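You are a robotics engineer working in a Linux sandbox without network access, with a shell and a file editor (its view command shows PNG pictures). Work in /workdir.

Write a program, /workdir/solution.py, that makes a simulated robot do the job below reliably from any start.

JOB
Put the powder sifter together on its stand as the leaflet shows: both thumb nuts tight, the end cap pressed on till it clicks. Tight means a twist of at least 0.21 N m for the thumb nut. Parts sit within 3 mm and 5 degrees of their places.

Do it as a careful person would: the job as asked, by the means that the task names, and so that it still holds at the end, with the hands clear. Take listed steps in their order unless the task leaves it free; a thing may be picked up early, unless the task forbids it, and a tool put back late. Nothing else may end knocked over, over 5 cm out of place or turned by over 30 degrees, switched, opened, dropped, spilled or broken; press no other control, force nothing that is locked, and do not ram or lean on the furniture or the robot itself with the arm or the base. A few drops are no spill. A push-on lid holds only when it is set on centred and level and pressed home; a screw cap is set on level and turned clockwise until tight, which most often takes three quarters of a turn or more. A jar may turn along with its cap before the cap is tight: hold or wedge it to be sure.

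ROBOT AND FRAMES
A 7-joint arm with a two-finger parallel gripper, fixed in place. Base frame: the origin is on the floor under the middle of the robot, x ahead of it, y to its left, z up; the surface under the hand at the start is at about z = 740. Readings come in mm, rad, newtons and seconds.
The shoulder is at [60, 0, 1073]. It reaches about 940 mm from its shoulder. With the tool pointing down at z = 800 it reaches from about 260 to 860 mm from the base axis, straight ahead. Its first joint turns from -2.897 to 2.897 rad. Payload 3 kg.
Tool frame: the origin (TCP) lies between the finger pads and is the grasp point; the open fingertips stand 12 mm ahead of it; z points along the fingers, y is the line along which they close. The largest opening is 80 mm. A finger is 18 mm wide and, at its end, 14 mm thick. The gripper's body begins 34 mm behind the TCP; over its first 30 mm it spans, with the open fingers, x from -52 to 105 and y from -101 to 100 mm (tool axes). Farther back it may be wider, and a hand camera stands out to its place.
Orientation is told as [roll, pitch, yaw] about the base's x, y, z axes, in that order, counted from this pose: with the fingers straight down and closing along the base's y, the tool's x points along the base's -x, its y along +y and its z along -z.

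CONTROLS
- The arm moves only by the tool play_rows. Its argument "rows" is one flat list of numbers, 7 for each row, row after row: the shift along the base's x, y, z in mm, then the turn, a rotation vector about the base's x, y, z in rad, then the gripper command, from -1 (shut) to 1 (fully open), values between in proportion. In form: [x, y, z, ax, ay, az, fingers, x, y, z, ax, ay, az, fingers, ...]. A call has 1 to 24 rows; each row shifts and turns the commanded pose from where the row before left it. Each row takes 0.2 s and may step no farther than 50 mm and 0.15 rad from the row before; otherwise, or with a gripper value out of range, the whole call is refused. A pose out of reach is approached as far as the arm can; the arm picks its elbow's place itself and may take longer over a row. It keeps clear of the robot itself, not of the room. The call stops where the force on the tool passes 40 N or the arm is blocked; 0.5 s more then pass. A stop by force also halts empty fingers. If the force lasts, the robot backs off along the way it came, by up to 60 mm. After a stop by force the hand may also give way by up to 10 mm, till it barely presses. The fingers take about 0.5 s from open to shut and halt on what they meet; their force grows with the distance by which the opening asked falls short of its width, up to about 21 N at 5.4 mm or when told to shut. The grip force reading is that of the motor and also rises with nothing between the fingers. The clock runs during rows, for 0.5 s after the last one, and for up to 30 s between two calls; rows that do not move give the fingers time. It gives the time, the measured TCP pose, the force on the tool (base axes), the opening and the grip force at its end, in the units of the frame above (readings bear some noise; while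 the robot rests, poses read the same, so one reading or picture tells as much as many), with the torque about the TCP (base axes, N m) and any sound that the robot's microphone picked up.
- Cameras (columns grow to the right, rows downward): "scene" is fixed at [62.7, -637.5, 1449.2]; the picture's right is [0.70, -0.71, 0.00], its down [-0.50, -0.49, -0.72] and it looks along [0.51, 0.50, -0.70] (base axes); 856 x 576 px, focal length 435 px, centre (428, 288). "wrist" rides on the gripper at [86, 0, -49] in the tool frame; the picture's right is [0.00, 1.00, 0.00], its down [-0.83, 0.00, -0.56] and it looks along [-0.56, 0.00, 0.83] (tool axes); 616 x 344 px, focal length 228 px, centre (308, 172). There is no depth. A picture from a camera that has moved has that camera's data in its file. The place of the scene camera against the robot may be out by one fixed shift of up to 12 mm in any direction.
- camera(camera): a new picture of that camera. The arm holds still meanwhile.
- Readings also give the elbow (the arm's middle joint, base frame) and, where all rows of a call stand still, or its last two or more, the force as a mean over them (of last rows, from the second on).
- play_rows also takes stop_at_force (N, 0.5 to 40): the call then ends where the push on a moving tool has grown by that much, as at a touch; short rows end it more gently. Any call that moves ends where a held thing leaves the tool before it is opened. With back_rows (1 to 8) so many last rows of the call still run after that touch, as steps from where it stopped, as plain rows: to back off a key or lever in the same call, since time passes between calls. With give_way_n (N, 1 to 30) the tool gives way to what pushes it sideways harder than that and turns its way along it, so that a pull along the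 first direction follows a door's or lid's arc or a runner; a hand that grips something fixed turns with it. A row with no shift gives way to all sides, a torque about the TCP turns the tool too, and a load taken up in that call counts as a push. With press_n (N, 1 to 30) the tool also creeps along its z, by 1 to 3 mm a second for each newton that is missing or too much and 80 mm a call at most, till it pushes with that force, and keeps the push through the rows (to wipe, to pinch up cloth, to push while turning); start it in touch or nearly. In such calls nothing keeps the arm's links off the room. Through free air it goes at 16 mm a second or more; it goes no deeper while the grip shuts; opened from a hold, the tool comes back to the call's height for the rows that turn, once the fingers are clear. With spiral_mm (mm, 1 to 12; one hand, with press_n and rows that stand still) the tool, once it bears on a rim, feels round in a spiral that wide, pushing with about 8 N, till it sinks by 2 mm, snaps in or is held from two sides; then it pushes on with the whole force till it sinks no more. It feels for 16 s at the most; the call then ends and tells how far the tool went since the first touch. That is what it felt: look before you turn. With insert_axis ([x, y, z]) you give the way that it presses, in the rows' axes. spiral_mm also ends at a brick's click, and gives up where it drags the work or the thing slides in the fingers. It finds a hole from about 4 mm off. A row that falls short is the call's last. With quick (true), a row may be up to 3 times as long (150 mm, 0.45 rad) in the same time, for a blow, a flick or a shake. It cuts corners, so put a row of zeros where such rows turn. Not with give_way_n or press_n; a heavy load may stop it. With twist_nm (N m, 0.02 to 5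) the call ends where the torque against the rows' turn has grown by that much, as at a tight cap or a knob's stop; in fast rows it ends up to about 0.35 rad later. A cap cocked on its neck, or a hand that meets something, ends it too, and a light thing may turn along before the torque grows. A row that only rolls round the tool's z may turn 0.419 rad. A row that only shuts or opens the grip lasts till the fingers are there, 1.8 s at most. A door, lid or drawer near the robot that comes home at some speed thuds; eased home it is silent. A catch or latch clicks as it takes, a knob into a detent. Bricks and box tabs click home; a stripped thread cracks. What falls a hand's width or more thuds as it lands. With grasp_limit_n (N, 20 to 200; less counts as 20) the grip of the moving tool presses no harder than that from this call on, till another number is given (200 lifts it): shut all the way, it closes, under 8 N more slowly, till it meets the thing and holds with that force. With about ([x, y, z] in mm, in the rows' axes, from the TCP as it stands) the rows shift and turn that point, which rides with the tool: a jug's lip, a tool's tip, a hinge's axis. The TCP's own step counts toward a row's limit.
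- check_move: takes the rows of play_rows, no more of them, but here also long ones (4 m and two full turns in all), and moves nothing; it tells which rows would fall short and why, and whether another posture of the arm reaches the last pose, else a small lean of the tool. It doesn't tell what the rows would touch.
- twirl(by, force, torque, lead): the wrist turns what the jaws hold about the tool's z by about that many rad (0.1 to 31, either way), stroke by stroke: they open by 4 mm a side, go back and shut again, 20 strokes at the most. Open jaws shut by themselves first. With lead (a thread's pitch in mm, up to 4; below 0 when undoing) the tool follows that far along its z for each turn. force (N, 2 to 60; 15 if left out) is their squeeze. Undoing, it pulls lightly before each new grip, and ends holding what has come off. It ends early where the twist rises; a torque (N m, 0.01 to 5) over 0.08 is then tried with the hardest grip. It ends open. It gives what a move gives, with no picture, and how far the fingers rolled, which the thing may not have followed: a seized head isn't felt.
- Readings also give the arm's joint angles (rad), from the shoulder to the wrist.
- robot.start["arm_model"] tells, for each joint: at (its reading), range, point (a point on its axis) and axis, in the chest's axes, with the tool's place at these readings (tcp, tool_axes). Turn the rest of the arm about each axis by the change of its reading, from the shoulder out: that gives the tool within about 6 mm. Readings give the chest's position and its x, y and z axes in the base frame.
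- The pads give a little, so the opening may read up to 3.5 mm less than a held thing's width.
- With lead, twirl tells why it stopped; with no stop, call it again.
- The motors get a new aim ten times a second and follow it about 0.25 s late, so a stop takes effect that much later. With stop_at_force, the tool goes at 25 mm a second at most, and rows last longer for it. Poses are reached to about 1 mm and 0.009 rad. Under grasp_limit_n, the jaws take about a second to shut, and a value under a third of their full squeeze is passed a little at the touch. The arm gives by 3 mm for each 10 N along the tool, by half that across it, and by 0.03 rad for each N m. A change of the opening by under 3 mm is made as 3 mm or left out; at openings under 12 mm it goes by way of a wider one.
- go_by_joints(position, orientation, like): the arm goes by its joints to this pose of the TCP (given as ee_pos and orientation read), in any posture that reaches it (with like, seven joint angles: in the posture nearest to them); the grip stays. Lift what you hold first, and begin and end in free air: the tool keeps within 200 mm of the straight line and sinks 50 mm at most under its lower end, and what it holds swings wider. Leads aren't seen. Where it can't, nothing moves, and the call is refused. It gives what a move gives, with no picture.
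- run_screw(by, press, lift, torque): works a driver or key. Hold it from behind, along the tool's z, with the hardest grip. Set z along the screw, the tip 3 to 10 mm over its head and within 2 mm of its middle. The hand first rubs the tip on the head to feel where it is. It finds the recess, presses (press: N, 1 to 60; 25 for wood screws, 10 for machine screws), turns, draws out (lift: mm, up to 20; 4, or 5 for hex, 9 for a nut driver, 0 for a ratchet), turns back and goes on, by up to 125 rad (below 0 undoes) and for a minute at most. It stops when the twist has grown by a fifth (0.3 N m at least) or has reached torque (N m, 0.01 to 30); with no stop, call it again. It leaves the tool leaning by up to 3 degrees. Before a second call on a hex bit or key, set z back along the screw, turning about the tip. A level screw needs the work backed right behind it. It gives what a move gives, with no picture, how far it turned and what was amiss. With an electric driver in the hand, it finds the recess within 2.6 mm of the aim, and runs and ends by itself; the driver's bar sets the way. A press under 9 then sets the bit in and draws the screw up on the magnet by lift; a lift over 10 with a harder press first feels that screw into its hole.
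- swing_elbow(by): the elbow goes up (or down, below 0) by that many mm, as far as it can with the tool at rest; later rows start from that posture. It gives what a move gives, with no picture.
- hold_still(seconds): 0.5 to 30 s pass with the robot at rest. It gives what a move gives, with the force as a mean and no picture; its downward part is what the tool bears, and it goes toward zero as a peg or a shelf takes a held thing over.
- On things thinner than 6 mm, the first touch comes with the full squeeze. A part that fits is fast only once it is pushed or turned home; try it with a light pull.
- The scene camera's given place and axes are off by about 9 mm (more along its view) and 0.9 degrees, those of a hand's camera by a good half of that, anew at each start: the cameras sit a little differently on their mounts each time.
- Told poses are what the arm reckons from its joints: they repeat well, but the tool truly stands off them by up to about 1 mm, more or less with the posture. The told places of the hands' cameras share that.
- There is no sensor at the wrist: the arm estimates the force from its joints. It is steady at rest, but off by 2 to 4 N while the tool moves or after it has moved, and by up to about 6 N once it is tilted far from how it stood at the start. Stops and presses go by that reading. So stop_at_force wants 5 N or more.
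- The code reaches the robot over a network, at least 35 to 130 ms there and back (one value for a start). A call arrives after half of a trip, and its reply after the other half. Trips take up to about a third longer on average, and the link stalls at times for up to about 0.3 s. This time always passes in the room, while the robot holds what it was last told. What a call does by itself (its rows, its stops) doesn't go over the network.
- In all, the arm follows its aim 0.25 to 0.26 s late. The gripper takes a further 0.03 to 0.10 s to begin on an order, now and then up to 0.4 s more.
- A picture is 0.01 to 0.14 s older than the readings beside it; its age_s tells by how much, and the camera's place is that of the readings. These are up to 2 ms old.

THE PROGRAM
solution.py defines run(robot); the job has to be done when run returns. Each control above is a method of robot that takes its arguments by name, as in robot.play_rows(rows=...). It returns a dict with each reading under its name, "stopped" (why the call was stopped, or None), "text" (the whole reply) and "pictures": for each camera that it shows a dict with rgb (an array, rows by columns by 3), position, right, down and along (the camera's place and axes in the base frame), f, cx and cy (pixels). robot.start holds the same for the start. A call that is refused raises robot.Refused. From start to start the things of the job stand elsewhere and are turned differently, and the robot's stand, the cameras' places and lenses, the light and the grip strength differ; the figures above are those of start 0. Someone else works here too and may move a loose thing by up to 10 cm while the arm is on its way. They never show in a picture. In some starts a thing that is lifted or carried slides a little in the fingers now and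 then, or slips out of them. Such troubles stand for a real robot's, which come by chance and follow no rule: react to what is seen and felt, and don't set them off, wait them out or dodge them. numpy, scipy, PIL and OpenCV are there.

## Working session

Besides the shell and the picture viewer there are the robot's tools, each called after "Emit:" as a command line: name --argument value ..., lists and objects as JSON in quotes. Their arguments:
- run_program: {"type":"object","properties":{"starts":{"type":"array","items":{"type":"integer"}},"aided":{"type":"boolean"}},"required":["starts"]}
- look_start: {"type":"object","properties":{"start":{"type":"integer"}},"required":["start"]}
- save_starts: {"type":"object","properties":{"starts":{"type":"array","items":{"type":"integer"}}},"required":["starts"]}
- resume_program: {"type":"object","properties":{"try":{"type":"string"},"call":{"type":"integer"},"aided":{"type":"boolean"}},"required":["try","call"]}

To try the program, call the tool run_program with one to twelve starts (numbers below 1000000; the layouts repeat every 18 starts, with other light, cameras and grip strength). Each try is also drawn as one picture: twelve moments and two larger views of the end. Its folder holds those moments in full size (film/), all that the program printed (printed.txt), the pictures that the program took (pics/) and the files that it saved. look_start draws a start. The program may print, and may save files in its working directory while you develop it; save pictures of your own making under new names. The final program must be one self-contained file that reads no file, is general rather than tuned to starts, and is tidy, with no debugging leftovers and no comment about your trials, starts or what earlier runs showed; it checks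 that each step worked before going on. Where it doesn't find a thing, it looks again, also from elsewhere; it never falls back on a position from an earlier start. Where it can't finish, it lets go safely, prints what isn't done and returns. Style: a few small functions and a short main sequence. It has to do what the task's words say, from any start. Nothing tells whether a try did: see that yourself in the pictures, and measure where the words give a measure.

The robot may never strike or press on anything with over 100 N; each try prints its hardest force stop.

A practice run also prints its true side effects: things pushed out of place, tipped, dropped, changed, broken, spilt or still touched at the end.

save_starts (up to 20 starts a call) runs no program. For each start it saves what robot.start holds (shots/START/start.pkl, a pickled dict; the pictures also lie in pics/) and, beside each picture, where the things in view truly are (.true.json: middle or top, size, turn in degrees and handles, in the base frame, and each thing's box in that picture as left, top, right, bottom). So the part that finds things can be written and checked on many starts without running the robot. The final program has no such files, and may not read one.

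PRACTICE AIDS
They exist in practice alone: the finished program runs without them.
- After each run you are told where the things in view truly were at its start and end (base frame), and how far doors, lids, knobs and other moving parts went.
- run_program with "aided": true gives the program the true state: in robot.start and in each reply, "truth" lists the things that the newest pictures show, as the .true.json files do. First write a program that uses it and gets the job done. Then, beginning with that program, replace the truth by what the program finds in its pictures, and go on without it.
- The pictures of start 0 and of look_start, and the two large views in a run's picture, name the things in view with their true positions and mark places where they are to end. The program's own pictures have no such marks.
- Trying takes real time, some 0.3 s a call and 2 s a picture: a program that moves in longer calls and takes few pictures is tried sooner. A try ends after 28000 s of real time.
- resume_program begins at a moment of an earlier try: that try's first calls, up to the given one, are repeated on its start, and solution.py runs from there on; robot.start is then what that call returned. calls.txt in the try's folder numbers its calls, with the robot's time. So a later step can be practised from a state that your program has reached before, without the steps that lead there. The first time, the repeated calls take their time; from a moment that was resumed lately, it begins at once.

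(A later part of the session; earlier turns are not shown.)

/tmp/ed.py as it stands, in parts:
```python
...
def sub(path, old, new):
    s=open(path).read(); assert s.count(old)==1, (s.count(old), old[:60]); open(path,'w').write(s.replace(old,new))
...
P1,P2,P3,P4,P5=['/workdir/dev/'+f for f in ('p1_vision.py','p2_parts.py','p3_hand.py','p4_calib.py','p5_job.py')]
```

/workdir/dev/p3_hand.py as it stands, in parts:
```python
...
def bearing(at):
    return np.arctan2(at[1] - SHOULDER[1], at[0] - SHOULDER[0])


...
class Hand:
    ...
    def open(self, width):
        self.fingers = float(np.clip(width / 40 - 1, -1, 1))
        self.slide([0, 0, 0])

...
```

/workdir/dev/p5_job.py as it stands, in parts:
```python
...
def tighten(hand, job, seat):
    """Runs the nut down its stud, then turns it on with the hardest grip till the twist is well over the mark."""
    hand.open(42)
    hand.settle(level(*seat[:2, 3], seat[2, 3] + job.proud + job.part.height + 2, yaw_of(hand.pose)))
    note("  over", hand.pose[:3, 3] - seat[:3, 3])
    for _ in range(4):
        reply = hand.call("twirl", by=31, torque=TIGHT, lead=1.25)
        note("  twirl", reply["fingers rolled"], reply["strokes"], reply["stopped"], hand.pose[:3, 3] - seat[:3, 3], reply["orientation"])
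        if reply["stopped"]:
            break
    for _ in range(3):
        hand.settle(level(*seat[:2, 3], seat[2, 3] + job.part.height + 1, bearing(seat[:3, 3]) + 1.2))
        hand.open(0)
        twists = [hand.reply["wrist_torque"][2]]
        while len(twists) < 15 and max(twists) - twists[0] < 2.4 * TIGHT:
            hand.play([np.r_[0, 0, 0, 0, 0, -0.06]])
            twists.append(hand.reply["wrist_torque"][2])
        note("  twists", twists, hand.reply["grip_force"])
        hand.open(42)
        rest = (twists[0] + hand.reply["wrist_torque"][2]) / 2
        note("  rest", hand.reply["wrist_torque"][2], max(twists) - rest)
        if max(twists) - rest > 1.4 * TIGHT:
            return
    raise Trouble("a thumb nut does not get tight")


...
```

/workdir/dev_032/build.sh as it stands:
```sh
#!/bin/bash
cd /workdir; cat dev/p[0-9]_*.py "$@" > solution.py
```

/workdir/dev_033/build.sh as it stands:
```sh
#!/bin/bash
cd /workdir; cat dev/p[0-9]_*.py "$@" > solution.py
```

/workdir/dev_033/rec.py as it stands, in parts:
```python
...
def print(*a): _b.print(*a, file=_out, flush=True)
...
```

Emit:
resume_program --try "038_start189" --call 234

```text
start 189: the program ran to its end; ended at 695 s after 0 calls; force stops 1, the hardest at 40 N; side effects: sf nut1 is still touched; picture: runs/047_start189/film.png
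truly, at the start (base frame, mm): catch cup middle [75.0, 577.0, 770.0], turned 123.0 degrees; hopper cradle middle [180.0, 773.0, 746.0], turned -43.0 degrees; sifter hopper middle [-3.0, 688.0, 776.0], turned 171.0 degrees; sieve disc middle [465.0, 490.0, 759.0], turned 121.0 degrees; sifter paddle middle [425.0, 133.0, 788.0], turned -35.0 degrees; bridge bar middle [668.0, 243.0, 746.0], turned 64.0 degrees; sifter crank middle [399.0, 597.0, 759.0], turned -155.0 degrees; thumb nut middle [95.0, 485.0, 748.0], turned -171.0 degrees; thumb nut middle [333.0, 675.0, 748.0], turned 146.0 degrees; end cap middle [507.0, 395.0, 748.0], turned 32.0 degrees
truly, at the end (base frame, mm): catch cup middle [290.0, 460.0, 782.0], turned 168.0 degrees; hopper cradle middle [290.0, 459.0, 851.0], turned -46.0 degrees; sifter hopper middle [290.0, 460.0, 864.0], turned 171.0 degrees; sieve disc middle [289.0, 459.0, 880.0], turned 137.0 degrees; sifter paddle middle [290.0, 460.0, 902.0], turned -45.0 degrees; bridge bar middle [289.0, 460.0, 911.0], turned 135.0 degrees; sifter crank middle [399.0, 597.0, 759.0], turned -155.0 degrees; thumb nut middle [233.0, 516.0, 925.0], turned 176.0 degrees; thumb nut middle [346.0, 403.0, 925.0], turned -166.0 degrees; end cap middle [507.0, 395.0, 748.0], turned 32.0 degrees; peg block middle [425.0, 133.0, 754.0], turned -35.0 degrees; leaflet middle [521.0, 692.0, 873.0], turned -45.0 degrees
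clock: 695.4
ee_pos: [346.5, 403.2, 933.4]
orientation: [0.0, -0.004, 2.051]
ft_force: [-3.1, -0.3, 0.7]
wrist_torque: [-0.13, -0.16, 0.53]
gripper_width: 27.4
grip_force: 37.0
joint angles: [0.424, 0.059, 0.527, 2.402, -0.042, 0.688, -1.07]
elbow: [125.0, 75.0, 1384.1]
joints allow a turn about the tool's z of: [3.142, -2.618]
chest position: [-0.1, -0.1, 1073.1]
chest axes: [[1.0, 0.0, 0.0], [0.0, 1.0, 0.0], [0.0, 0.0, 1.0]]
stops so far: 1, the hardest at 40 N
```

```bash
cd /workdir; cat > solution.py <<'E'
def run(robot):
    def grip(w):
        r = robot.play_rows(rows=[0,0,0,0,0,0,w/40-1]*3)
        print(w, r["ee_pos"], r["ft_force"], r["wrist_torque"], r["gripper_width"], r["grip_force"], r["stopped"])
    def shift(x, y):
        robot.play_rows(rows=[x,y,0,0,0,0,42/40-1]+[0,0,0,0,0,0,42/40-1])
    for k in range(3):
        grip(32); grip(26); grip(0); grip(42)
        grip(26); grip(0); grip(42)
        grip(0); grip(42)
        shift(-0.8, -0.5)
        print()
E
```

```text
(no output)
```

Emit:
resume_program --try "038_start189" --call 231

```text
start 189: the program ran to its end; ended at 736 s after 30 calls; force stops 0; side effects: none; picture: runs/048_start189/film.png
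truly, at the start (base frame, mm): catch cup middle [75.0, 577.0, 770.0], turned 123.0 degrees; hopper cradle middle [180.0, 773.0, 746.0], turned -43.0 degrees; sifter hopper middle [-3.0, 688.0, 776.0], turned 171.0 degrees; sieve disc middle [465.0, 490.0, 759.0], turned 121.0 degrees; sifter paddle middle [425.0, 133.0, 788.0], turned -35.0 degrees; bridge bar middle [668.0, 243.0, 746.0], turned 64.0 degrees; sifter crank middle [399.0, 597.0, 759.0], turned -155.0 degrees; thumb nut middle [95.0, 485.0, 748.0], turned -171.0 degrees; thumb nut middle [333.0, 675.0, 748.0], turned 146.0 degrees; end cap middle [507.0, 395.0, 748.0], turned 32.0 degrees
truly, at the end (base frame, mm): catch cup middle [290.0, 460.0, 782.0], turned 168.0 degrees; hopper cradle middle [290.0, 459.0, 851.0], turned -46.0 degrees; sifter hopper middle [290.0, 460.0, 864.0], turned 171.0 degrees; sieve disc middle [289.0, 459.0, 880.0], turned 137.0 degrees; sifter paddle middle [290.0, 460.0, 902.0], turned -45.0 degrees; bridge bar middle [289.0, 460.0, 911.0], turned 135.0 degrees; sifter crank middle [399.0, 597.0, 759.0], turned -155.0 degrees; thumb nut middle [233.0, 516.0, 925.0], turned 176.0 degrees; thumb nut middle [346.0, 403.0, 925.0], turned -162.0 degrees; end cap middle [507.0, 395.0, 748.0], turned 32.0 degrees; peg block middle [425.0, 133.0, 754.0], turned -35.0 degrees; leaflet middle [521.0, 692.0, 873.0], turned -45.0 degrees
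32 [346.0, 402.5, 933.4] [-1.9, 1.2, -0.1] [0.16, -0.19, -0.01] 31.6 0.0 None
26 [346.6, 402.8, 933.5] [2.3, 5.6, -0.2] [-0.13, -0.01, -0.04] 27.7 18.1 None
0 [346.6, 402.8, 933.4] [3.0, 6.5, -0.2] [0.2, -0.34, -0.07] 27.4 36.1 None
42 [346.6, 402.8, 933.4] [-2.3, 1.7, -0.7] [-0.14, -0.25, -0.11] 42.4 0.0 None
26 [346.6, 402.8, 933.4] [-4.7, -1.0, 1.8] [0.02, -0.39, -0.12] 27.7 18.3 None
0 [346.6, 402.8, 933.4] [-0.4, 4.6, -1.0] [-0.41, 0.03, 0.01] 27.4 36.0 None
42 [346.6, 402.8, 933.4] [-2.5, 1.9, -0.6] [-0.14, -0.29, -0.07] 42.4 0.1 None
0 [346.6, 402.8, 933.4] [-5.4, -2.5, 2.7] [0.11, -0.5, -0.15] 27.4 37.1 None
42 [346.6, 402.8, 933.4] [-2.5, 1.6, -1.0] [-0.1, -0.26, -0.05] 42.4 0.0 None

32 [345.0, 402.4, 933.4] [-3.0, 1.6, 0.0] [0.0, -0.19, 0.07] 32.3 0.1 None
26 [346.7, 403.5, 933.0] [0.2, 4.2, -0.6] [0.2, -0.35, 0.08] 27.7 18.2 None
0 [346.7, 403.5, 933.1] [5.2, 9.4, -0.4] [0.19, -0.14, 0.01] 27.4 36.1 None
42 [346.8, 403.6, 933.1] [-2.3, 1.3, -0.5] [0.0, -0.09, 0.05] 42.4 0.2 None
26 [346.8, 403.6, 933.0] [-3.5, -0.1, 0.4] [0.2, -0.31, 0.02] 27.7 18.0 None
0 [346.8, 403.5, 933.0] [-2.5, 1.4, 0.5] [-0.31, 0.27, 0.03] 27.4 36.1 None
42 [346.7, 403.5, 933.0] [-2.1, 1.7, -0.6] [-0.11, -0.14, -0.06] 42.4 0.0 None
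0 [346.8, 403.6, 933.0] [-4.7, -2.2, 2.8] [0.04, -0.36, -0.1] 27.4 36.4 None
42 [346.7, 403.5, 933.0] [-2.0, 1.3, -1.0] [-0.09, -0.14, -0.07] 42.4 0.1 None

32 [344.8, 401.5, 933.2] [1.5, 1.5, -1.8] [0.04, -0.15, -0.07] 32.8 0.8 None
26 [346.7, 402.6, 933.3] [4.3, 1.1, -1.7] [0.22, -0.36, -0.02] 27.7 17.7 None
0 [346.7, 402.6, 933.3] [3.4, 0.4, 0.7] [-0.08, -0.13, 0.0] 27.4 35.8 None
42 [346.8, 402.7, 933.2] [-0.7, 0.3, -1.8] [0.01, -0.01, 0.0] 42.4 0.1 None
26 [346.8, 402.7, 933.3] [-2.5, -2.0, 0.1] [0.18, -0.18, -0.03] 27.7 17.5 None
0 [346.8, 402.6, 933.2] [2.0, 3.7, -1.3] [-0.15, 0.17, -0.04] 27.4 35.7 None
42 [346.8, 402.7, 933.2] [-0.9, 0.2, -1.5] [-0.02, -0.1, -0.06] 42.4 0.1 None
0 [346.8, 402.7, 933.2] [-4.0, -3.0, 1.9] [0.1, -0.25, -0.05] 27.4 37.1 None
42 [346.8, 402.7, 933.2] [-1.4, 0.6, -1.3] [-0.01, -0.1, -0.06] 42.4 0.1 None
```

```bash
cd /workdir; grep -n "def tighten" -A 28 dev/p5_job.py | grep -n "hand.open(0)"; python3 - <<'E'
exec(open('/tmp/ed.py').read())
sub(P5, """bearing(seat[:3, 3]) + 1.2))
        hand.open(0)
""", """bearing(seat[:3, 3]) + 1.2))
        for opening in (32, 26, 0):  # by stages, so that the fingers do not strike the fixed nut
            hand.open(opening)
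""")
E
grep -n "def tighten" -A 28 dev/p5_job.py; dev/build.sh dev/rec.py
```

```text
13:446-        hand.open(0)
434:def tighten(hand, job, seat):
435-    """Runs the nut down its stud, then turns it on with the hardest grip till the twist is well over the mark."""
436-    hand.open(42)
437-    hand.settle(level(*seat[:2, 3], seat[2, 3] + job.proud + job.part.height + 2, yaw_of(hand.pose)))
438-    note("  over", hand.pose[:3, 3] - seat[:3, 3])
439-    for _ in range(4):
440-        reply = hand.call("twirl", by=31, torque=TIGHT, lead=1.25)
441-        note("  twirl", reply["fingers rolled"], reply["strokes"], reply["stopped"], hand.pose[:3, 3] - seat[:3, 3], reply["orientation"])
442-        if reply["stopped"]:
443-            break
444-    for _ in range(3):
445-        hand.settle(level(*seat[:2, 3], seat[2, 3] + job.part.height + 1, bearing(seat[:3, 3]) + 1.2))
446-        for opening in (32, 26, 0):  # by stages, so that the fingers do not strike the fixed nut
447-            hand.open(opening)
448-        twists = [hand.reply["wrist_torque"][2]]
449-        while len(twists) < 15 and max(twists) - twists[0] < 2.4 * TIGHT:
450-            hand.play([np.r_[0, 0, 0, 0, 0, -0.06]])
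451-            twists.append(hand.reply["wrist_torque"][2])
452-        note("  twists", twists, hand.reply["grip_force"])
453-        hand.open(42)
454-        rest = (twists[0] + hand.reply["wrist_torque"][2]) / 2
455-        note("  rest", hand.reply["wrist_torque"][2], max(twists) - rest)
456-        if max(twists) - rest > 1.4 * TIGHT:
457-            return
458-    raise Trouble("a thumb nut does not get tight")
459-
460-
461-def press(hand, job, seat):
462-    """Presses the cap home with the shut fingertips, harder and harder till it has clicked."""
```

Emit:
run_program --starts '[194,195,196,197,198,199,200,201,202,203,204,205]'

```text
start 194: the program ran to its end; ended at 733 s after 284 calls; force stops 0; side effects: none; picture: runs/049_start194/film.png
truly, at the start (base frame, mm): catch cup middle [257.0, 689.0, 770.0], turned 75.0 degrees; hopper cradle middle [43.0, 720.0, 746.0], turned 47.0 degrees; sifter hopper middle [63.0, 557.0, 776.0], turned -175.0 degrees; sieve disc middle [418.0, 255.0, 759.0], turned -43.0 degrees; sifter paddle middle [442.0, 372.0, 788.0], turned -46.0 degrees; bridge bar middle [571.0, 403.0, 746.0], turned 111.0 degrees; sifter crank middle [419.0, 504.0, 759.0], turned -108.0 degrees; thumb nut middle [237.0, 450.0, 748.0], turned -49.0 degrees; thumb nut middle [176.0, 492.0, 748.0], turned 47.0 degrees; end cap middle [359.0, 436.0, 748.0], turned 9.0 degrees
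truly, at the end (base frame, mm): catch cup middle [255.0, 566.0, 782.0], turned -135.0 degrees; hopper cradle middle [255.0, 566.0, 851.0], turned 135.0 degrees; sifter hopper middle [255.0, 566.0, 864.0], turned -173.0 degrees; sieve disc middle [255.0, 567.0, 880.0], turned -13.0 degrees; bridge bar middle [254.0, 566.0, 911.0], turned 135.0 degrees; sifter crank middle [270.0, 551.0, 937.0], turned -45.0 degrees; thumb nut middle [198.0, 622.0, 925.0], turned -10.0 degrees; thumb nut middle [311.0, 509.0, 925.0], turned 97.0 degrees; end cap middle [255.0, 566.0, 939.0], turned 9.0 degrees; leaflet middle [558.0, 705.0, 873.0], turned -57.0 degrees; peg block middle [442.0, 372.0, 754.0], turned -46.0 degrees

start 195: the program ran to its end; ended at 1012 s after 390 calls; force stops 0; side effects: none; picture: runs/049_start195/film.png
truly, at the start (base frame, mm): catch cup middle [204.0, 357.0, 770.0], turned -150.0 degrees; hopper cradle middle [187.0, 602.0, 746.0], turned 41.0 degrees; sifter hopper middle [357.0, 597.0, 776.0], turned 33.0 degrees; sieve disc middle [577.0, 305.0, 759.0], turned 42.0 degrees; sifter paddle middle [669.0, 238.0, 788.0], turned -33.0 degrees; bridge bar middle [641.0, 419.0, 746.0], turned -47.0 degrees; sifter crank middle [406.0, 470.0, 759.0], turned -108.0 degrees; thumb nut middle [219.0, 509.0, 748.0], turned 134.0 degrees; thumb nut middle [514.0, 412.0, 748.0], turned 41.0 degrees; end cap middle [425.0, 135.0, 748.0], turned -27.0 degrees; peg block middle [669.0, 238.0, 754.0], turned -33.0 degrees
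truly, at the end (base frame, mm): catch cup middle [360.0, 389.0, 782.0], turned -135.0 degrees; hopper cradle middle [361.0, 389.0, 851.0], turned 135.0 degrees; sifter hopper middle [361.0, 390.0, 864.0], turned 64.0 degrees; sieve disc middle [362.0, 391.0, 880.0], turned 131.0 degrees; bridge bar middle [361.0, 390.0, 911.0], turned -45.0 degrees; sifter crank middle [377.0, 375.0, 937.0], turned -45.0 degrees; thumb nut middle [304.0, 446.0, 925.0], turned 125.0 degrees; thumb nut middle [417.0, 333.0, 925.0], turned 0.0 degrees; end cap middle [361.0, 390.0, 938.0], turned 33.0 degrees

start 196: the program ran to its end; ended at 810 s after 308 calls; force stops 0; side effects: none; picture: runs/049_start196/film.png
truly, at the start (base frame, mm): catch cup middle [201.0, 484.0, 770.0], turned 38.0 degrees; hopper cradle middle [266.0, 678.0, 746.0], turned -153.0 degrees; sifter hopper middle [1.0, 665.0, 776.0], turned 50.0 degrees; sieve disc middle [580.0, 390.0, 759.0], turned -73.0 degrees; sifter paddle middle [546.0, 216.0, 788.0], turned -40.0 degrees; bridge bar middle [787.0, 306.0, 746.0], turned -22.0 degrees; sifter crank middle [591.0, 89.0, 759.0], turned -109.0 degrees; thumb nut middle [540.0, 536.0, 748.0], turned 137.0 degrees; thumb nut middle [485.0, 566.0, 748.0], turned 48.0 degrees; end cap middle [748.0, 471.0, 748.0], turned -49.0 degrees
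truly, at the end (base frame, mm): catch cup middle [361.0, 460.0, 782.0], turned 142.0 degrees; hopper cradle middle [361.0, 459.0, 851.0], turned -45.0 degrees; sifter hopper middle [361.0, 459.0, 864.0], turned 51.0 degrees; sieve disc middle [361.0, 459.0, 880.0], turned -43.0 degrees; sifter paddle middle [361.0, 459.0, 902.0], turned -45.0 degrees; bridge bar middle [361.0, 459.0, 911.0], turned 135.0 degrees; sifter crank middle [377.0, 444.0, 937.0], turned -45.0 degrees; thumb nut middle [304.0, 516.0, 925.0], turned 143.0 degrees; thumb nut middle [417.0, 403.0, 925.0], turned 6.0 degrees; end cap middle [361.0, 459.0, 938.0], turned 175.0 degrees; leaflet middle [628.0, 708.0, 873.0], turned -38.0 degrees

start 197: the program ran to its end; ended at 775 s after 304 calls; force stops 0; side effects: none; picture: runs/049_start197/film.png
truly, at the start (base frame, mm): catch cup middle [383.0, 299.0, 770.0], turned 8.0 degrees; hopper cradle middle [587.0, 322.0, 746.0], turned 138.0 degrees; sifter hopper middle [442.0, 537.0, 776.0], turned 62.0 degrees; sieve disc middle [374.0, -10.0, 759.0], turned -161.0 degrees; sifter paddle middle [378.0, -179.0, 788.0], turned -108.0 degrees; bridge bar middle [589.0, -13.0, 746.0], turned 100.0 degrees; sifter crank middle [500.0, -250.0, 759.0], turned -122.0 degrees; thumb nut middle [471.0, -5.0, 748.0], turned -163.0 degrees; thumb nut middle [408.0, 373.0, 748.0], turned -166.0 degrees; end cap middle [717.0, -10.0, 748.0], turned 141.0 degrees
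truly, at the end (base frame, mm): catch cup middle [480.0, 170.0, 782.0], turned -37.0 degrees; hopper cradle middle [481.0, 171.0, 851.0], turned 90.0 degrees; sifter hopper middle [481.0, 171.0, 864.0], turned 46.0 degrees; sieve disc middle [480.0, 170.0, 880.0], turned -131.0 degrees; bridge bar middle [480.0, 170.0, 911.0], turned 90.0 degrees; sifter crank middle [481.0, 148.0, 937.0], turned -90.0 degrees; thumb nut middle [480.0, 250.0, 925.0], turned -159.0 degrees; thumb nut middle [480.0, 90.0, 925.0], turned -175.0 degrees; end cap middle [481.0, 169.0, 939.0], turned -159.0 degrees; leaflet middle [847.0, 253.0, 873.0], turned -95.0 degrees

start 198: the program ran to its end; ended at 820 s after 358 calls; force stops 0; side effects: none; picture: runs/049_start198/film.png
truly, at the start (base frame, mm): catch cup middle [488.0, -234.0, 770.0], turned 143.0 degrees; hopper cradle middle [791.0, -119.0, 746.0], turned 26.0 degrees; sifter hopper middle [616.0, -91.0, 776.0], turned -55.0 degrees; sieve disc middle [316.0, -409.0, 759.0], turned -107.0 degrees; sifter paddle middle [352.0, -531.0, 788.0], turned -126.0 degrees; bridge bar middle [566.0, -616.0, 746.0], turned 81.0 degrees; sifter crank middle [467.0, -508.0, 759.0], turned 80.0 degrees; thumb nut middle [411.0, -363.0, 748.0], turned -26.0 degrees; thumb nut middle [643.0, -408.0, 748.0], turned -103.0 degrees; end cap middle [424.0, -452.0, 748.0], turned -51.0 degrees
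truly, at the end (base frame, mm): catch cup middle [602.0, -290.0, 782.0], turned 173.0 degrees; hopper cradle middle [602.0, -290.0, 851.0], turned 45.0 degrees; sifter hopper middle [602.0, -290.0, 864.0], turned -53.0 degrees; sieve disc middle [601.0, -290.0, 880.0], turned -77.0 degrees; bridge bar middle [601.0, -291.0, 911.0], turned -135.0 degrees; sifter crank middle [585.0, -306.0, 937.0], turned -135.0 degrees; thumb nut middle [658.0, -233.0, 925.0], turned 11.0 degrees; thumb nut middle [544.0, -346.0, 925.0], turned 145.0 degrees; end cap middle [600.0, -290.0, 938.0], turned 25.0 degrees; leaflet middle [885.0, -432.0, 873.0], turned -138.0 degrees

start 199: the program ran to its end; ended at 707 s after 282 calls; force stops 0; side effects: none; picture: runs/049_start199/film.png
truly, at the start (base frame, mm): catch cup middle [421.0, 673.0, 770.0], turned -94.0 degrees; hopper cradle middle [255.0, 817.0, 746.0], turned -38.0 degrees; sifter hopper middle [89.0, 770.0, 776.0], turned 24.0 degrees; sieve disc middle [504.0, 587.0, 759.0], turned -55.0 degrees; sifter paddle middle [672.0, 343.0, 788.0], turned -74.0 degrees; bridge bar middle [600.0, 495.0, 746.0], turned -124.0 degrees; sifter crank middle [460.0, 332.0, 759.0], turned -121.0 degrees; thumb nut middle [136.0, 523.0, 748.0], turned 13.0 degrees; thumb nut middle [268.0, 391.0, 748.0], turned -84.0 degrees; end cap middle [644.0, 407.0, 748.0], turned -45.0 degrees
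truly, at the end (base frame, mm): catch cup middle [361.0, 531.0, 782.0], turned -79.0 degrees; hopper cradle middle [361.0, 531.0, 851.0], turned -45.0 degrees; sifter hopper middle [361.0, 530.0, 864.0], turned 24.0 degrees; sieve disc middle [360.0, 530.0, 880.0], turned -39.0 degrees; bridge bar middle [360.0, 530.0, 911.0], turned -45.0 degrees; sifter crank middle [376.0, 515.0, 937.0], turned -45.0 degrees; thumb nut middle [304.0, 587.0, 925.0], turned 17.0 degrees; thumb nut middle [417.0, 474.0, 925.0], turned -58.0 degrees; end cap middle [361.0, 530.0, 939.0], turned 31.0 degrees

start 200: the program ran to its end; ended at 1157 s after 422 calls; force stops 0; side effects: none; picture: runs/049_start200/film.png
truly, at the start (base frame, mm): catch cup middle [92.0, 491.0, 770.0], turned 50.0 degrees; hopper cradle middle [181.0, 752.0, 746.0], turned 117.0 degrees; sifter hopper middle [67.0, 637.0, 776.0], turned 27.0 degrees; sieve disc middle [525.0, 399.0, 759.0], turned -21.0 degrees; sifter paddle middle [466.0, 183.0, 788.0], turned -79.0 degrees; bridge bar middle [617.0, 426.0, 746.0], turned 136.0 degrees; sifter crank middle [428.0, 627.0, 759.0], turned -49.0 degrees; thumb nut middle [342.0, 569.0, 748.0], turned 159.0 degrees; thumb nut middle [184.0, 594.0, 748.0], turned -95.0 degrees; end cap middle [315.0, 313.0, 748.0], turned -143.0 degrees
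truly, at the end (base frame, mm): catch cup middle [290.0, 460.0, 782.0], turned 95.0 degrees; hopper cradle middle [289.0, 460.0, 851.0], turned 135.0 degrees; sifter hopper middle [290.0, 461.0, 864.0], turned 26.0 degrees; sieve disc middle [290.0, 460.0, 880.0], turned 56.0 degrees; bridge bar middle [289.0, 460.0, 911.0], turned 135.0 degrees; sifter crank middle [305.0, 446.0, 937.0], turned -45.0 degrees; thumb nut middle [233.0, 516.0, 925.0], turned -122.0 degrees; thumb nut middle [346.0, 403.0, 925.0], turned -133.0 degrees; end cap middle [290.0, 461.0, 939.0], turned -83.0 degrees; leaflet middle [524.0, 733.0, 873.0], turned -46.0 degrees

start 201: the program ran to its end; ended at 816 s after 315 calls; force stops 0; side effects: none; picture: runs/049_start201/film.png
truly, at the start (base frame, mm): catch cup middle [418.0, 542.0, 770.0], turned -122.0 degrees; hopper cradle middle [230.0, 729.0, 746.0], turned 177.0 degrees; sifter hopper middle [91.0, 636.0, 776.0], turned 146.0 degrees; sieve disc middle [454.0, 396.0, 759.0], turned 65.0 degrees; sifter paddle middle [515.0, 271.0, 788.0], turned -50.0 degrees; bridge bar middle [618.0, 309.0, 746.0], turned 152.0 degrees; sifter crank middle [401.0, 300.0, 759.0], turned 45.0 degrees; thumb nut middle [318.0, 265.0, 748.0], turned 37.0 degrees; thumb nut middle [363.0, 362.0, 748.0], turned 169.0 degrees; end cap middle [160.0, 435.0, 748.0], turned 35.0 degrees
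truly, at the end (base frame, mm): hopper cradle middle [290.0, 530.0, 851.0], turned 135.0 degrees; sifter hopper middle [290.0, 531.0, 864.0], turned 147.0 degrees; sieve disc middle [290.0, 530.0, 880.0], turned 35.0 degrees; bridge bar middle [290.0, 531.0, 911.0], turned -45.0 degrees; sifter crank middle [306.0, 515.0, 937.0], turned -45.0 degrees; thumb nut middle [233.0, 587.0, 925.0], turned 56.0 degrees; thumb nut middle [346.0, 474.0, 925.0], turned -161.0 degrees; end cap middle [290.0, 530.0, 938.0], turned 96.0 degrees; leaflet middle [507.0, 813.0, 873.0], turned -33.0 degrees

start 202: the program ran to its end; ended at 907 s after 354 calls; force stops 0; side effects: none; picture: runs/049_start202/film.png
truly, at the start (base frame, mm): catch cup middle [18.0, 748.0, 770.0], turned 135.0 degrees; hopper cradle middle [379.0, 700.0, 746.0], turned 123.0 degrees; sifter hopper middle [205.0, 691.0, 776.0], turned -132.0 degrees; sieve disc middle [328.0, 387.0, 759.0], turned 71.0 degrees; sifter paddle middle [498.0, 208.0, 788.0], turned -61.0 degrees; bridge bar middle [560.0, 503.0, 746.0], turned 37.0 degrees; sifter crank middle [430.0, 330.0, 759.0], turned -158.0 degrees; thumb nut middle [177.0, 567.0, 748.0], turned 151.0 degrees; thumb nut middle [222.0, 596.0, 748.0], turned -128.0 degrees; end cap middle [467.0, 544.0, 748.0], turned 16.0 degrees
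truly, at the end (base frame, mm): catch cup middle [360.0, 530.0, 782.0], turned 179.0 degrees; hopper cradle middle [360.0, 531.0, 851.0], turned 135.0 degrees; sifter hopper middle [360.0, 531.0, 864.0], turned -118.0 degrees; sieve disc middle [360.0, 530.0, 880.0], turned 103.0 degrees; bridge bar middle [360.0, 530.0, 911.0], turned 135.0 degrees; sifter crank middle [375.0, 516.0, 937.0], turned -45.0 degrees; thumb nut middle [304.0, 587.0, 925.0], turned -157.0 degrees; thumb nut middle [417.0, 474.0, 925.0], turned 29.0 degrees; end cap middle [360.0, 531.0, 939.0], turned -90.0 degrees; leaflet middle [636.0, 764.0, 873.0], turned -50.0 degrees

start 203: the program ran to its end; ended at 926 s after 368 calls; force stops 0; side effects: none; picture: runs/049_start203/film.png
truly, at the start (base frame, mm): catch cup middle [216.0, 406.0, 770.0], turned 173.0 degrees; hopper cradle middle [351.0, 693.0, 746.0], turned -45.0 degrees; sifter hopper middle [121.0, 678.0, 776.0], turned 131.0 degrees; sieve disc middle [364.0, 268.0, 759.0], turned 9.0 degrees; sifter paddle middle [537.0, 267.0, 788.0], turned -43.0 degrees; bridge bar middle [498.0, 561.0, 746.0], turned -81.0 degrees; sifter crank middle [567.0, 391.0, 759.0], turned -55.0 degrees; thumb nut middle [73.0, 753.0, 748.0], turned 131.0 degrees; thumb nut middle [383.0, 372.0, 748.0], turned 53.0 degrees; end cap middle [338.0, 597.0, 748.0], turned -93.0 degrees
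truly, at the end (base frame, mm): hopper cradle middle [290.0, 531.0, 851.0], turned -45.0 degrees; sifter hopper middle [290.0, 531.0, 864.0], turned 132.0 degrees; sieve disc middle [291.0, 531.0, 880.0], turned 24.0 degrees; bridge bar middle [291.0, 531.0, 911.0], turned -45.0 degrees; sifter crank middle [306.0, 515.0, 937.0], turned -45.0 degrees; thumb nut middle [233.0, 587.0, 925.0], turned 124.0 degrees; thumb nut middle [346.0, 474.0, 925.0], turned 72.0 degrees; end cap middle [291.0, 531.0, 938.0], turned -27.0 degrees

start 204: the program ran to its end; ended at 728 s after 294 calls; force stops 0; side effects: none; picture: runs/049_start204/film.png
truly, at the start (base frame, mm): catch cup middle [176.0, 517.0, 770.0], turned 179.0 degrees; hopper cradle middle [229.0, 724.0, 746.0], turned -50.0 degrees; sifter hopper middle [51.0, 666.0, 776.0], turned -109.0 degrees; sieve disc middle [511.0, 486.0, 759.0], turned 171.0 degrees; sifter paddle middle [453.0, 266.0, 788.0], turned -14.0 degrees; bridge bar middle [694.0, 418.0, 746.0], turned 173.0 degrees; sifter crank middle [432.0, 667.0, 759.0], turned -36.0 degrees; thumb nut middle [189.0, 424.0, 748.0], turned 80.0 degrees; thumb nut middle [531.0, 371.0, 748.0], turned 19.0 degrees; end cap middle [327.0, 301.0, 748.0], turned 141.0 degrees
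truly, at the end (base frame, mm): hopper cradle middle [325.0, 496.0, 851.0], turned -45.0 degrees; sifter hopper middle [326.0, 495.0, 864.0], turned -109.0 degrees; sieve disc middle [326.0, 494.0, 880.0], turned -143.0 degrees; bridge bar middle [326.0, 495.0, 911.0], turned -45.0 degrees; sifter crank middle [341.0, 479.0, 937.0], turned -44.0 degrees; thumb nut middle [268.0, 552.0, 925.0], turned 131.0 degrees; thumb nut middle [382.0, 439.0, 925.0], turned 26.0 degrees; end cap middle [325.0, 494.0, 938.0], turned -158.0 degrees

start 205: the program ran to its end; ended at 1032 s after 383 calls; force stops 0; side effects: none; picture: runs/049_start205/film.png
truly, at the start (base frame, mm): catch cup middle [262.0, 378.0, 770.0], turned -90.0 degrees; hopper cradle middle [359.0, 671.0, 746.0], turned 159.0 degrees; sifter hopper middle [181.0, 464.0, 776.0], turned -80.0 degrees; sieve disc middle [396.0, 255.0, 759.0], turned 29.0 degrees; sifter paddle middle [572.0, 337.0, 788.0], turned -80.0 degrees; bridge bar middle [621.0, 448.0, 746.0], turned -55.0 degrees; sifter crank middle [458.0, 193.0, 759.0], turned -142.0 degrees; thumb nut middle [148.0, 754.0, 748.0], turned 39.0 degrees; thumb nut middle [521.0, 410.0, 748.0], turned 27.0 degrees; end cap middle [613.0, 217.0, 748.0], turned 2.0 degrees; peg block middle [572.0, 337.0, 754.0], turned -80.0 degrees
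truly, at the end (base frame, mm): catch cup middle [361.0, 460.0, 782.0], turned -76.0 degrees; hopper cradle middle [360.0, 461.0, 851.0], turned 135.0 degrees; sifter hopper middle [360.0, 460.0, 864.0], turned -64.0 degrees; sieve disc middle [361.0, 460.0, 880.0], turned 74.0 degrees; bridge bar middle [361.0, 459.0, 911.0], turned -45.0 degrees; sifter crank middle [376.0, 445.0, 937.0], turned -45.0 degrees; thumb nut middle [304.0, 516.0, 925.0], turned 47.0 degrees; thumb nut middle [417.0, 403.0, 925.0], turned -133.0 degrees; end cap middle [361.0, 460.0, 939.0], turned 92.0 degrees; peg block middle [572.0, 337.0, 754.0], turned -80.0 degrees; leaflet middle [577.0, 747.0, 873.0], turned -46.0 degrees
```

```bash
cd /workdir; cat dev/sum.sh; for d in runs/049_*; do echo "== $d: $(tail -n1 $d/log.txt)"; grep -i "trouble\|DRAG\|Traceback" $d/log.txt | cut -c1-150 | head -8; grep "  rest" $d/log.txt | awk '{printf "%s ", $NF}'; grep -c snap $d/log.txt; done
```

```text
#!/bin/bash
cd /workdir
for d in "$@"; do echo "== $d $(grep -c BLOCKED $d/log.txt) blocked; $(tail -1 $d/log.txt | cut -c1-120)"; awk '/^ *[0-9]+ (catch cup|hopper cradle|sifter hopper|sieve disc|sifter paddle|bridge bar|thumb nut|sifter crank|end cap)$/{p=$NF} /BLOCK|TROUBLE|MOVED|ROOM|DROP|EMPTY|LOST|Error|RIGHT/{print p,$0} /SLID|SUNK/{if ($(NF-1)-$(NF-2)>0.3) print p,$0}' $d/log.txt | sed 's/  */ /g' | cut -c1-${W:-170} | head -${N:-8}; done
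== runs/049_start194: The sifter is put together.
0.78 0.86 0.91 0.89 0.78 0.95 0.54 0.56 0.49 0.56 0.91 0.96 2
== runs/049_start195: The sifter is put together.
281 TROUBLE the arm was stopped on its way (stopped in row 7: the held thing left the tool; the commanded pose is now the measured one)
0.84 0.84 0.91 0.80 0.69 0.94 0.47 0.59 0.56 0.64 0.79 0.96 1
== runs/049_start196: The sifter is put together.
0.80 0.83 0.86 0.86 0.75 0.93 0.46 0.57 0.65 0.59 0.87 0.90 1
== runs/049_start197: The sifter is put together.
0.89 0.87 0.87 0.85 0.78 0.94 0.60 0.48 0.50 0.59 0.93 0.96 2
== runs/049_start198: The sifter is put together.
0.77 0.83 0.89 0.83 0.84 0.94 0.46 0.60 0.25 0.48 0.59 0.87 0.93 2
== runs/049_start199: The sifter is put together.
0.77 0.87 0.88 0.86 0.83 0.91 0.50 0.49 0.46 0.58 0.83 0.96 2
== runs/049_start200: The sifter is put together.
 62 TROUBLE the arm was stopped on its way (stopped in row 4: the held thing left the tool; the commanded pose is now the measured one)
152 TROUBLE the arm was stopped on its way (stopped in row 8: the held thing left the tool; the commanded pose is now the measured one)
234 TROUBLE the arm was stopped on its way (stopped in row 6: the held thing left the tool; the commanded pose is now the measured one)
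0.75 0.70 0.90 0.73 0.65 0.96 0.47 0.55 0.52 0.56 0.71 0.95 2
== runs/049_start201: The sifter is put together.
0.81 0.75 0.84 0.80 0.67 0.90 0.52 0.56 0.45 0.63 0.82 0.94 1
== runs/049_start202: The sifter is put together.
223 TROUBLE the arm was stopped on its way (stopped in row 13: the held thing left the tool; the commanded pose is now the measured one)
0.77 0.79 0.88 0.76 0.76 0.89 0.31 0.56 0.43 0.54 0.73 0.96 2
== runs/049_start203: The sifter is put together.
 55 TROUBLE the arm was stopped on its way (stopped in row 4: the held thing left the tool; the commanded pose is now the measured one)
101 TROUBLE the hopper cradle is not in the fingers
0.82 0.92 0.96 0.85 0.81 0.98 0.50 0.51 0.34 0.55 0.94 0.96 1
== runs/049_start204: The sifter is put together.
0.85 0.89 0.93 0.93 0.87 0.98 0.41 0.52 0.35 0.56 0.93 0.96 1
== runs/049_start205: The sifter is put together.
 43 TROUBLE the arm was stopped on its way (stopped in row 13: the held thing left the tool; the commanded pose is now the measured one)
0.89 0.86 0.91 0.90 0.84 0.98 0.51 0.56 0.46 0.58 0.89 0.95 2
```

```bash
cd /workdir; for d in runs/049_*; do grep -E "^ *[0-9]+ +rest " $d/log.txt | awk '{printf "%s ", $NF}'; echo -n "| "; done; echo; python3 dev/final.py; cp solution.py final_050.py; diff final_038.py solution.py; grep -n "open(\|import \|print(" solution.py | grep -v "hand.open\|self.open\|def open"
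```

```text
0.54 0.49 | 0.47 0.56 | 0.46 0.65 | 0.60 0.50 | 0.46 0.25 0.48 | 0.50 0.46 | 0.47 0.52 | 0.52 0.45 | 0.31 0.43 | 0.50 0.34 | 0.41 0.35 | 0.51 0.46 | 
1589 lines; longest 135
1251c1251,1252
<         hand.open(0)
---
>         for opening in (32, 26, 0):  # by stages, so that the fingers do not strike the fixed nut
>             hand.open(opening)
7:from contextlib import suppress
8:from itertools import product
9:from types import SimpleNamespace
11:import cv2
12:import numpy as np
13:from scipy.ndimage import maximum_filter1d
14:from scipy.optimize import least_squares
15:from scipy.spatial import cKDTree
16:from scipy.spatial.transform import Rotation
882:def footprint(item):
946:        return all(np.mean(norm(footprint(new)[:, None] - footprint(other), axis=2).min(1) < 12) < 0.25
1583:        print("The sifter is put together.")
1586:        print(f"Stopped: {trouble}. Not done: {', '.join(left)}.")
```

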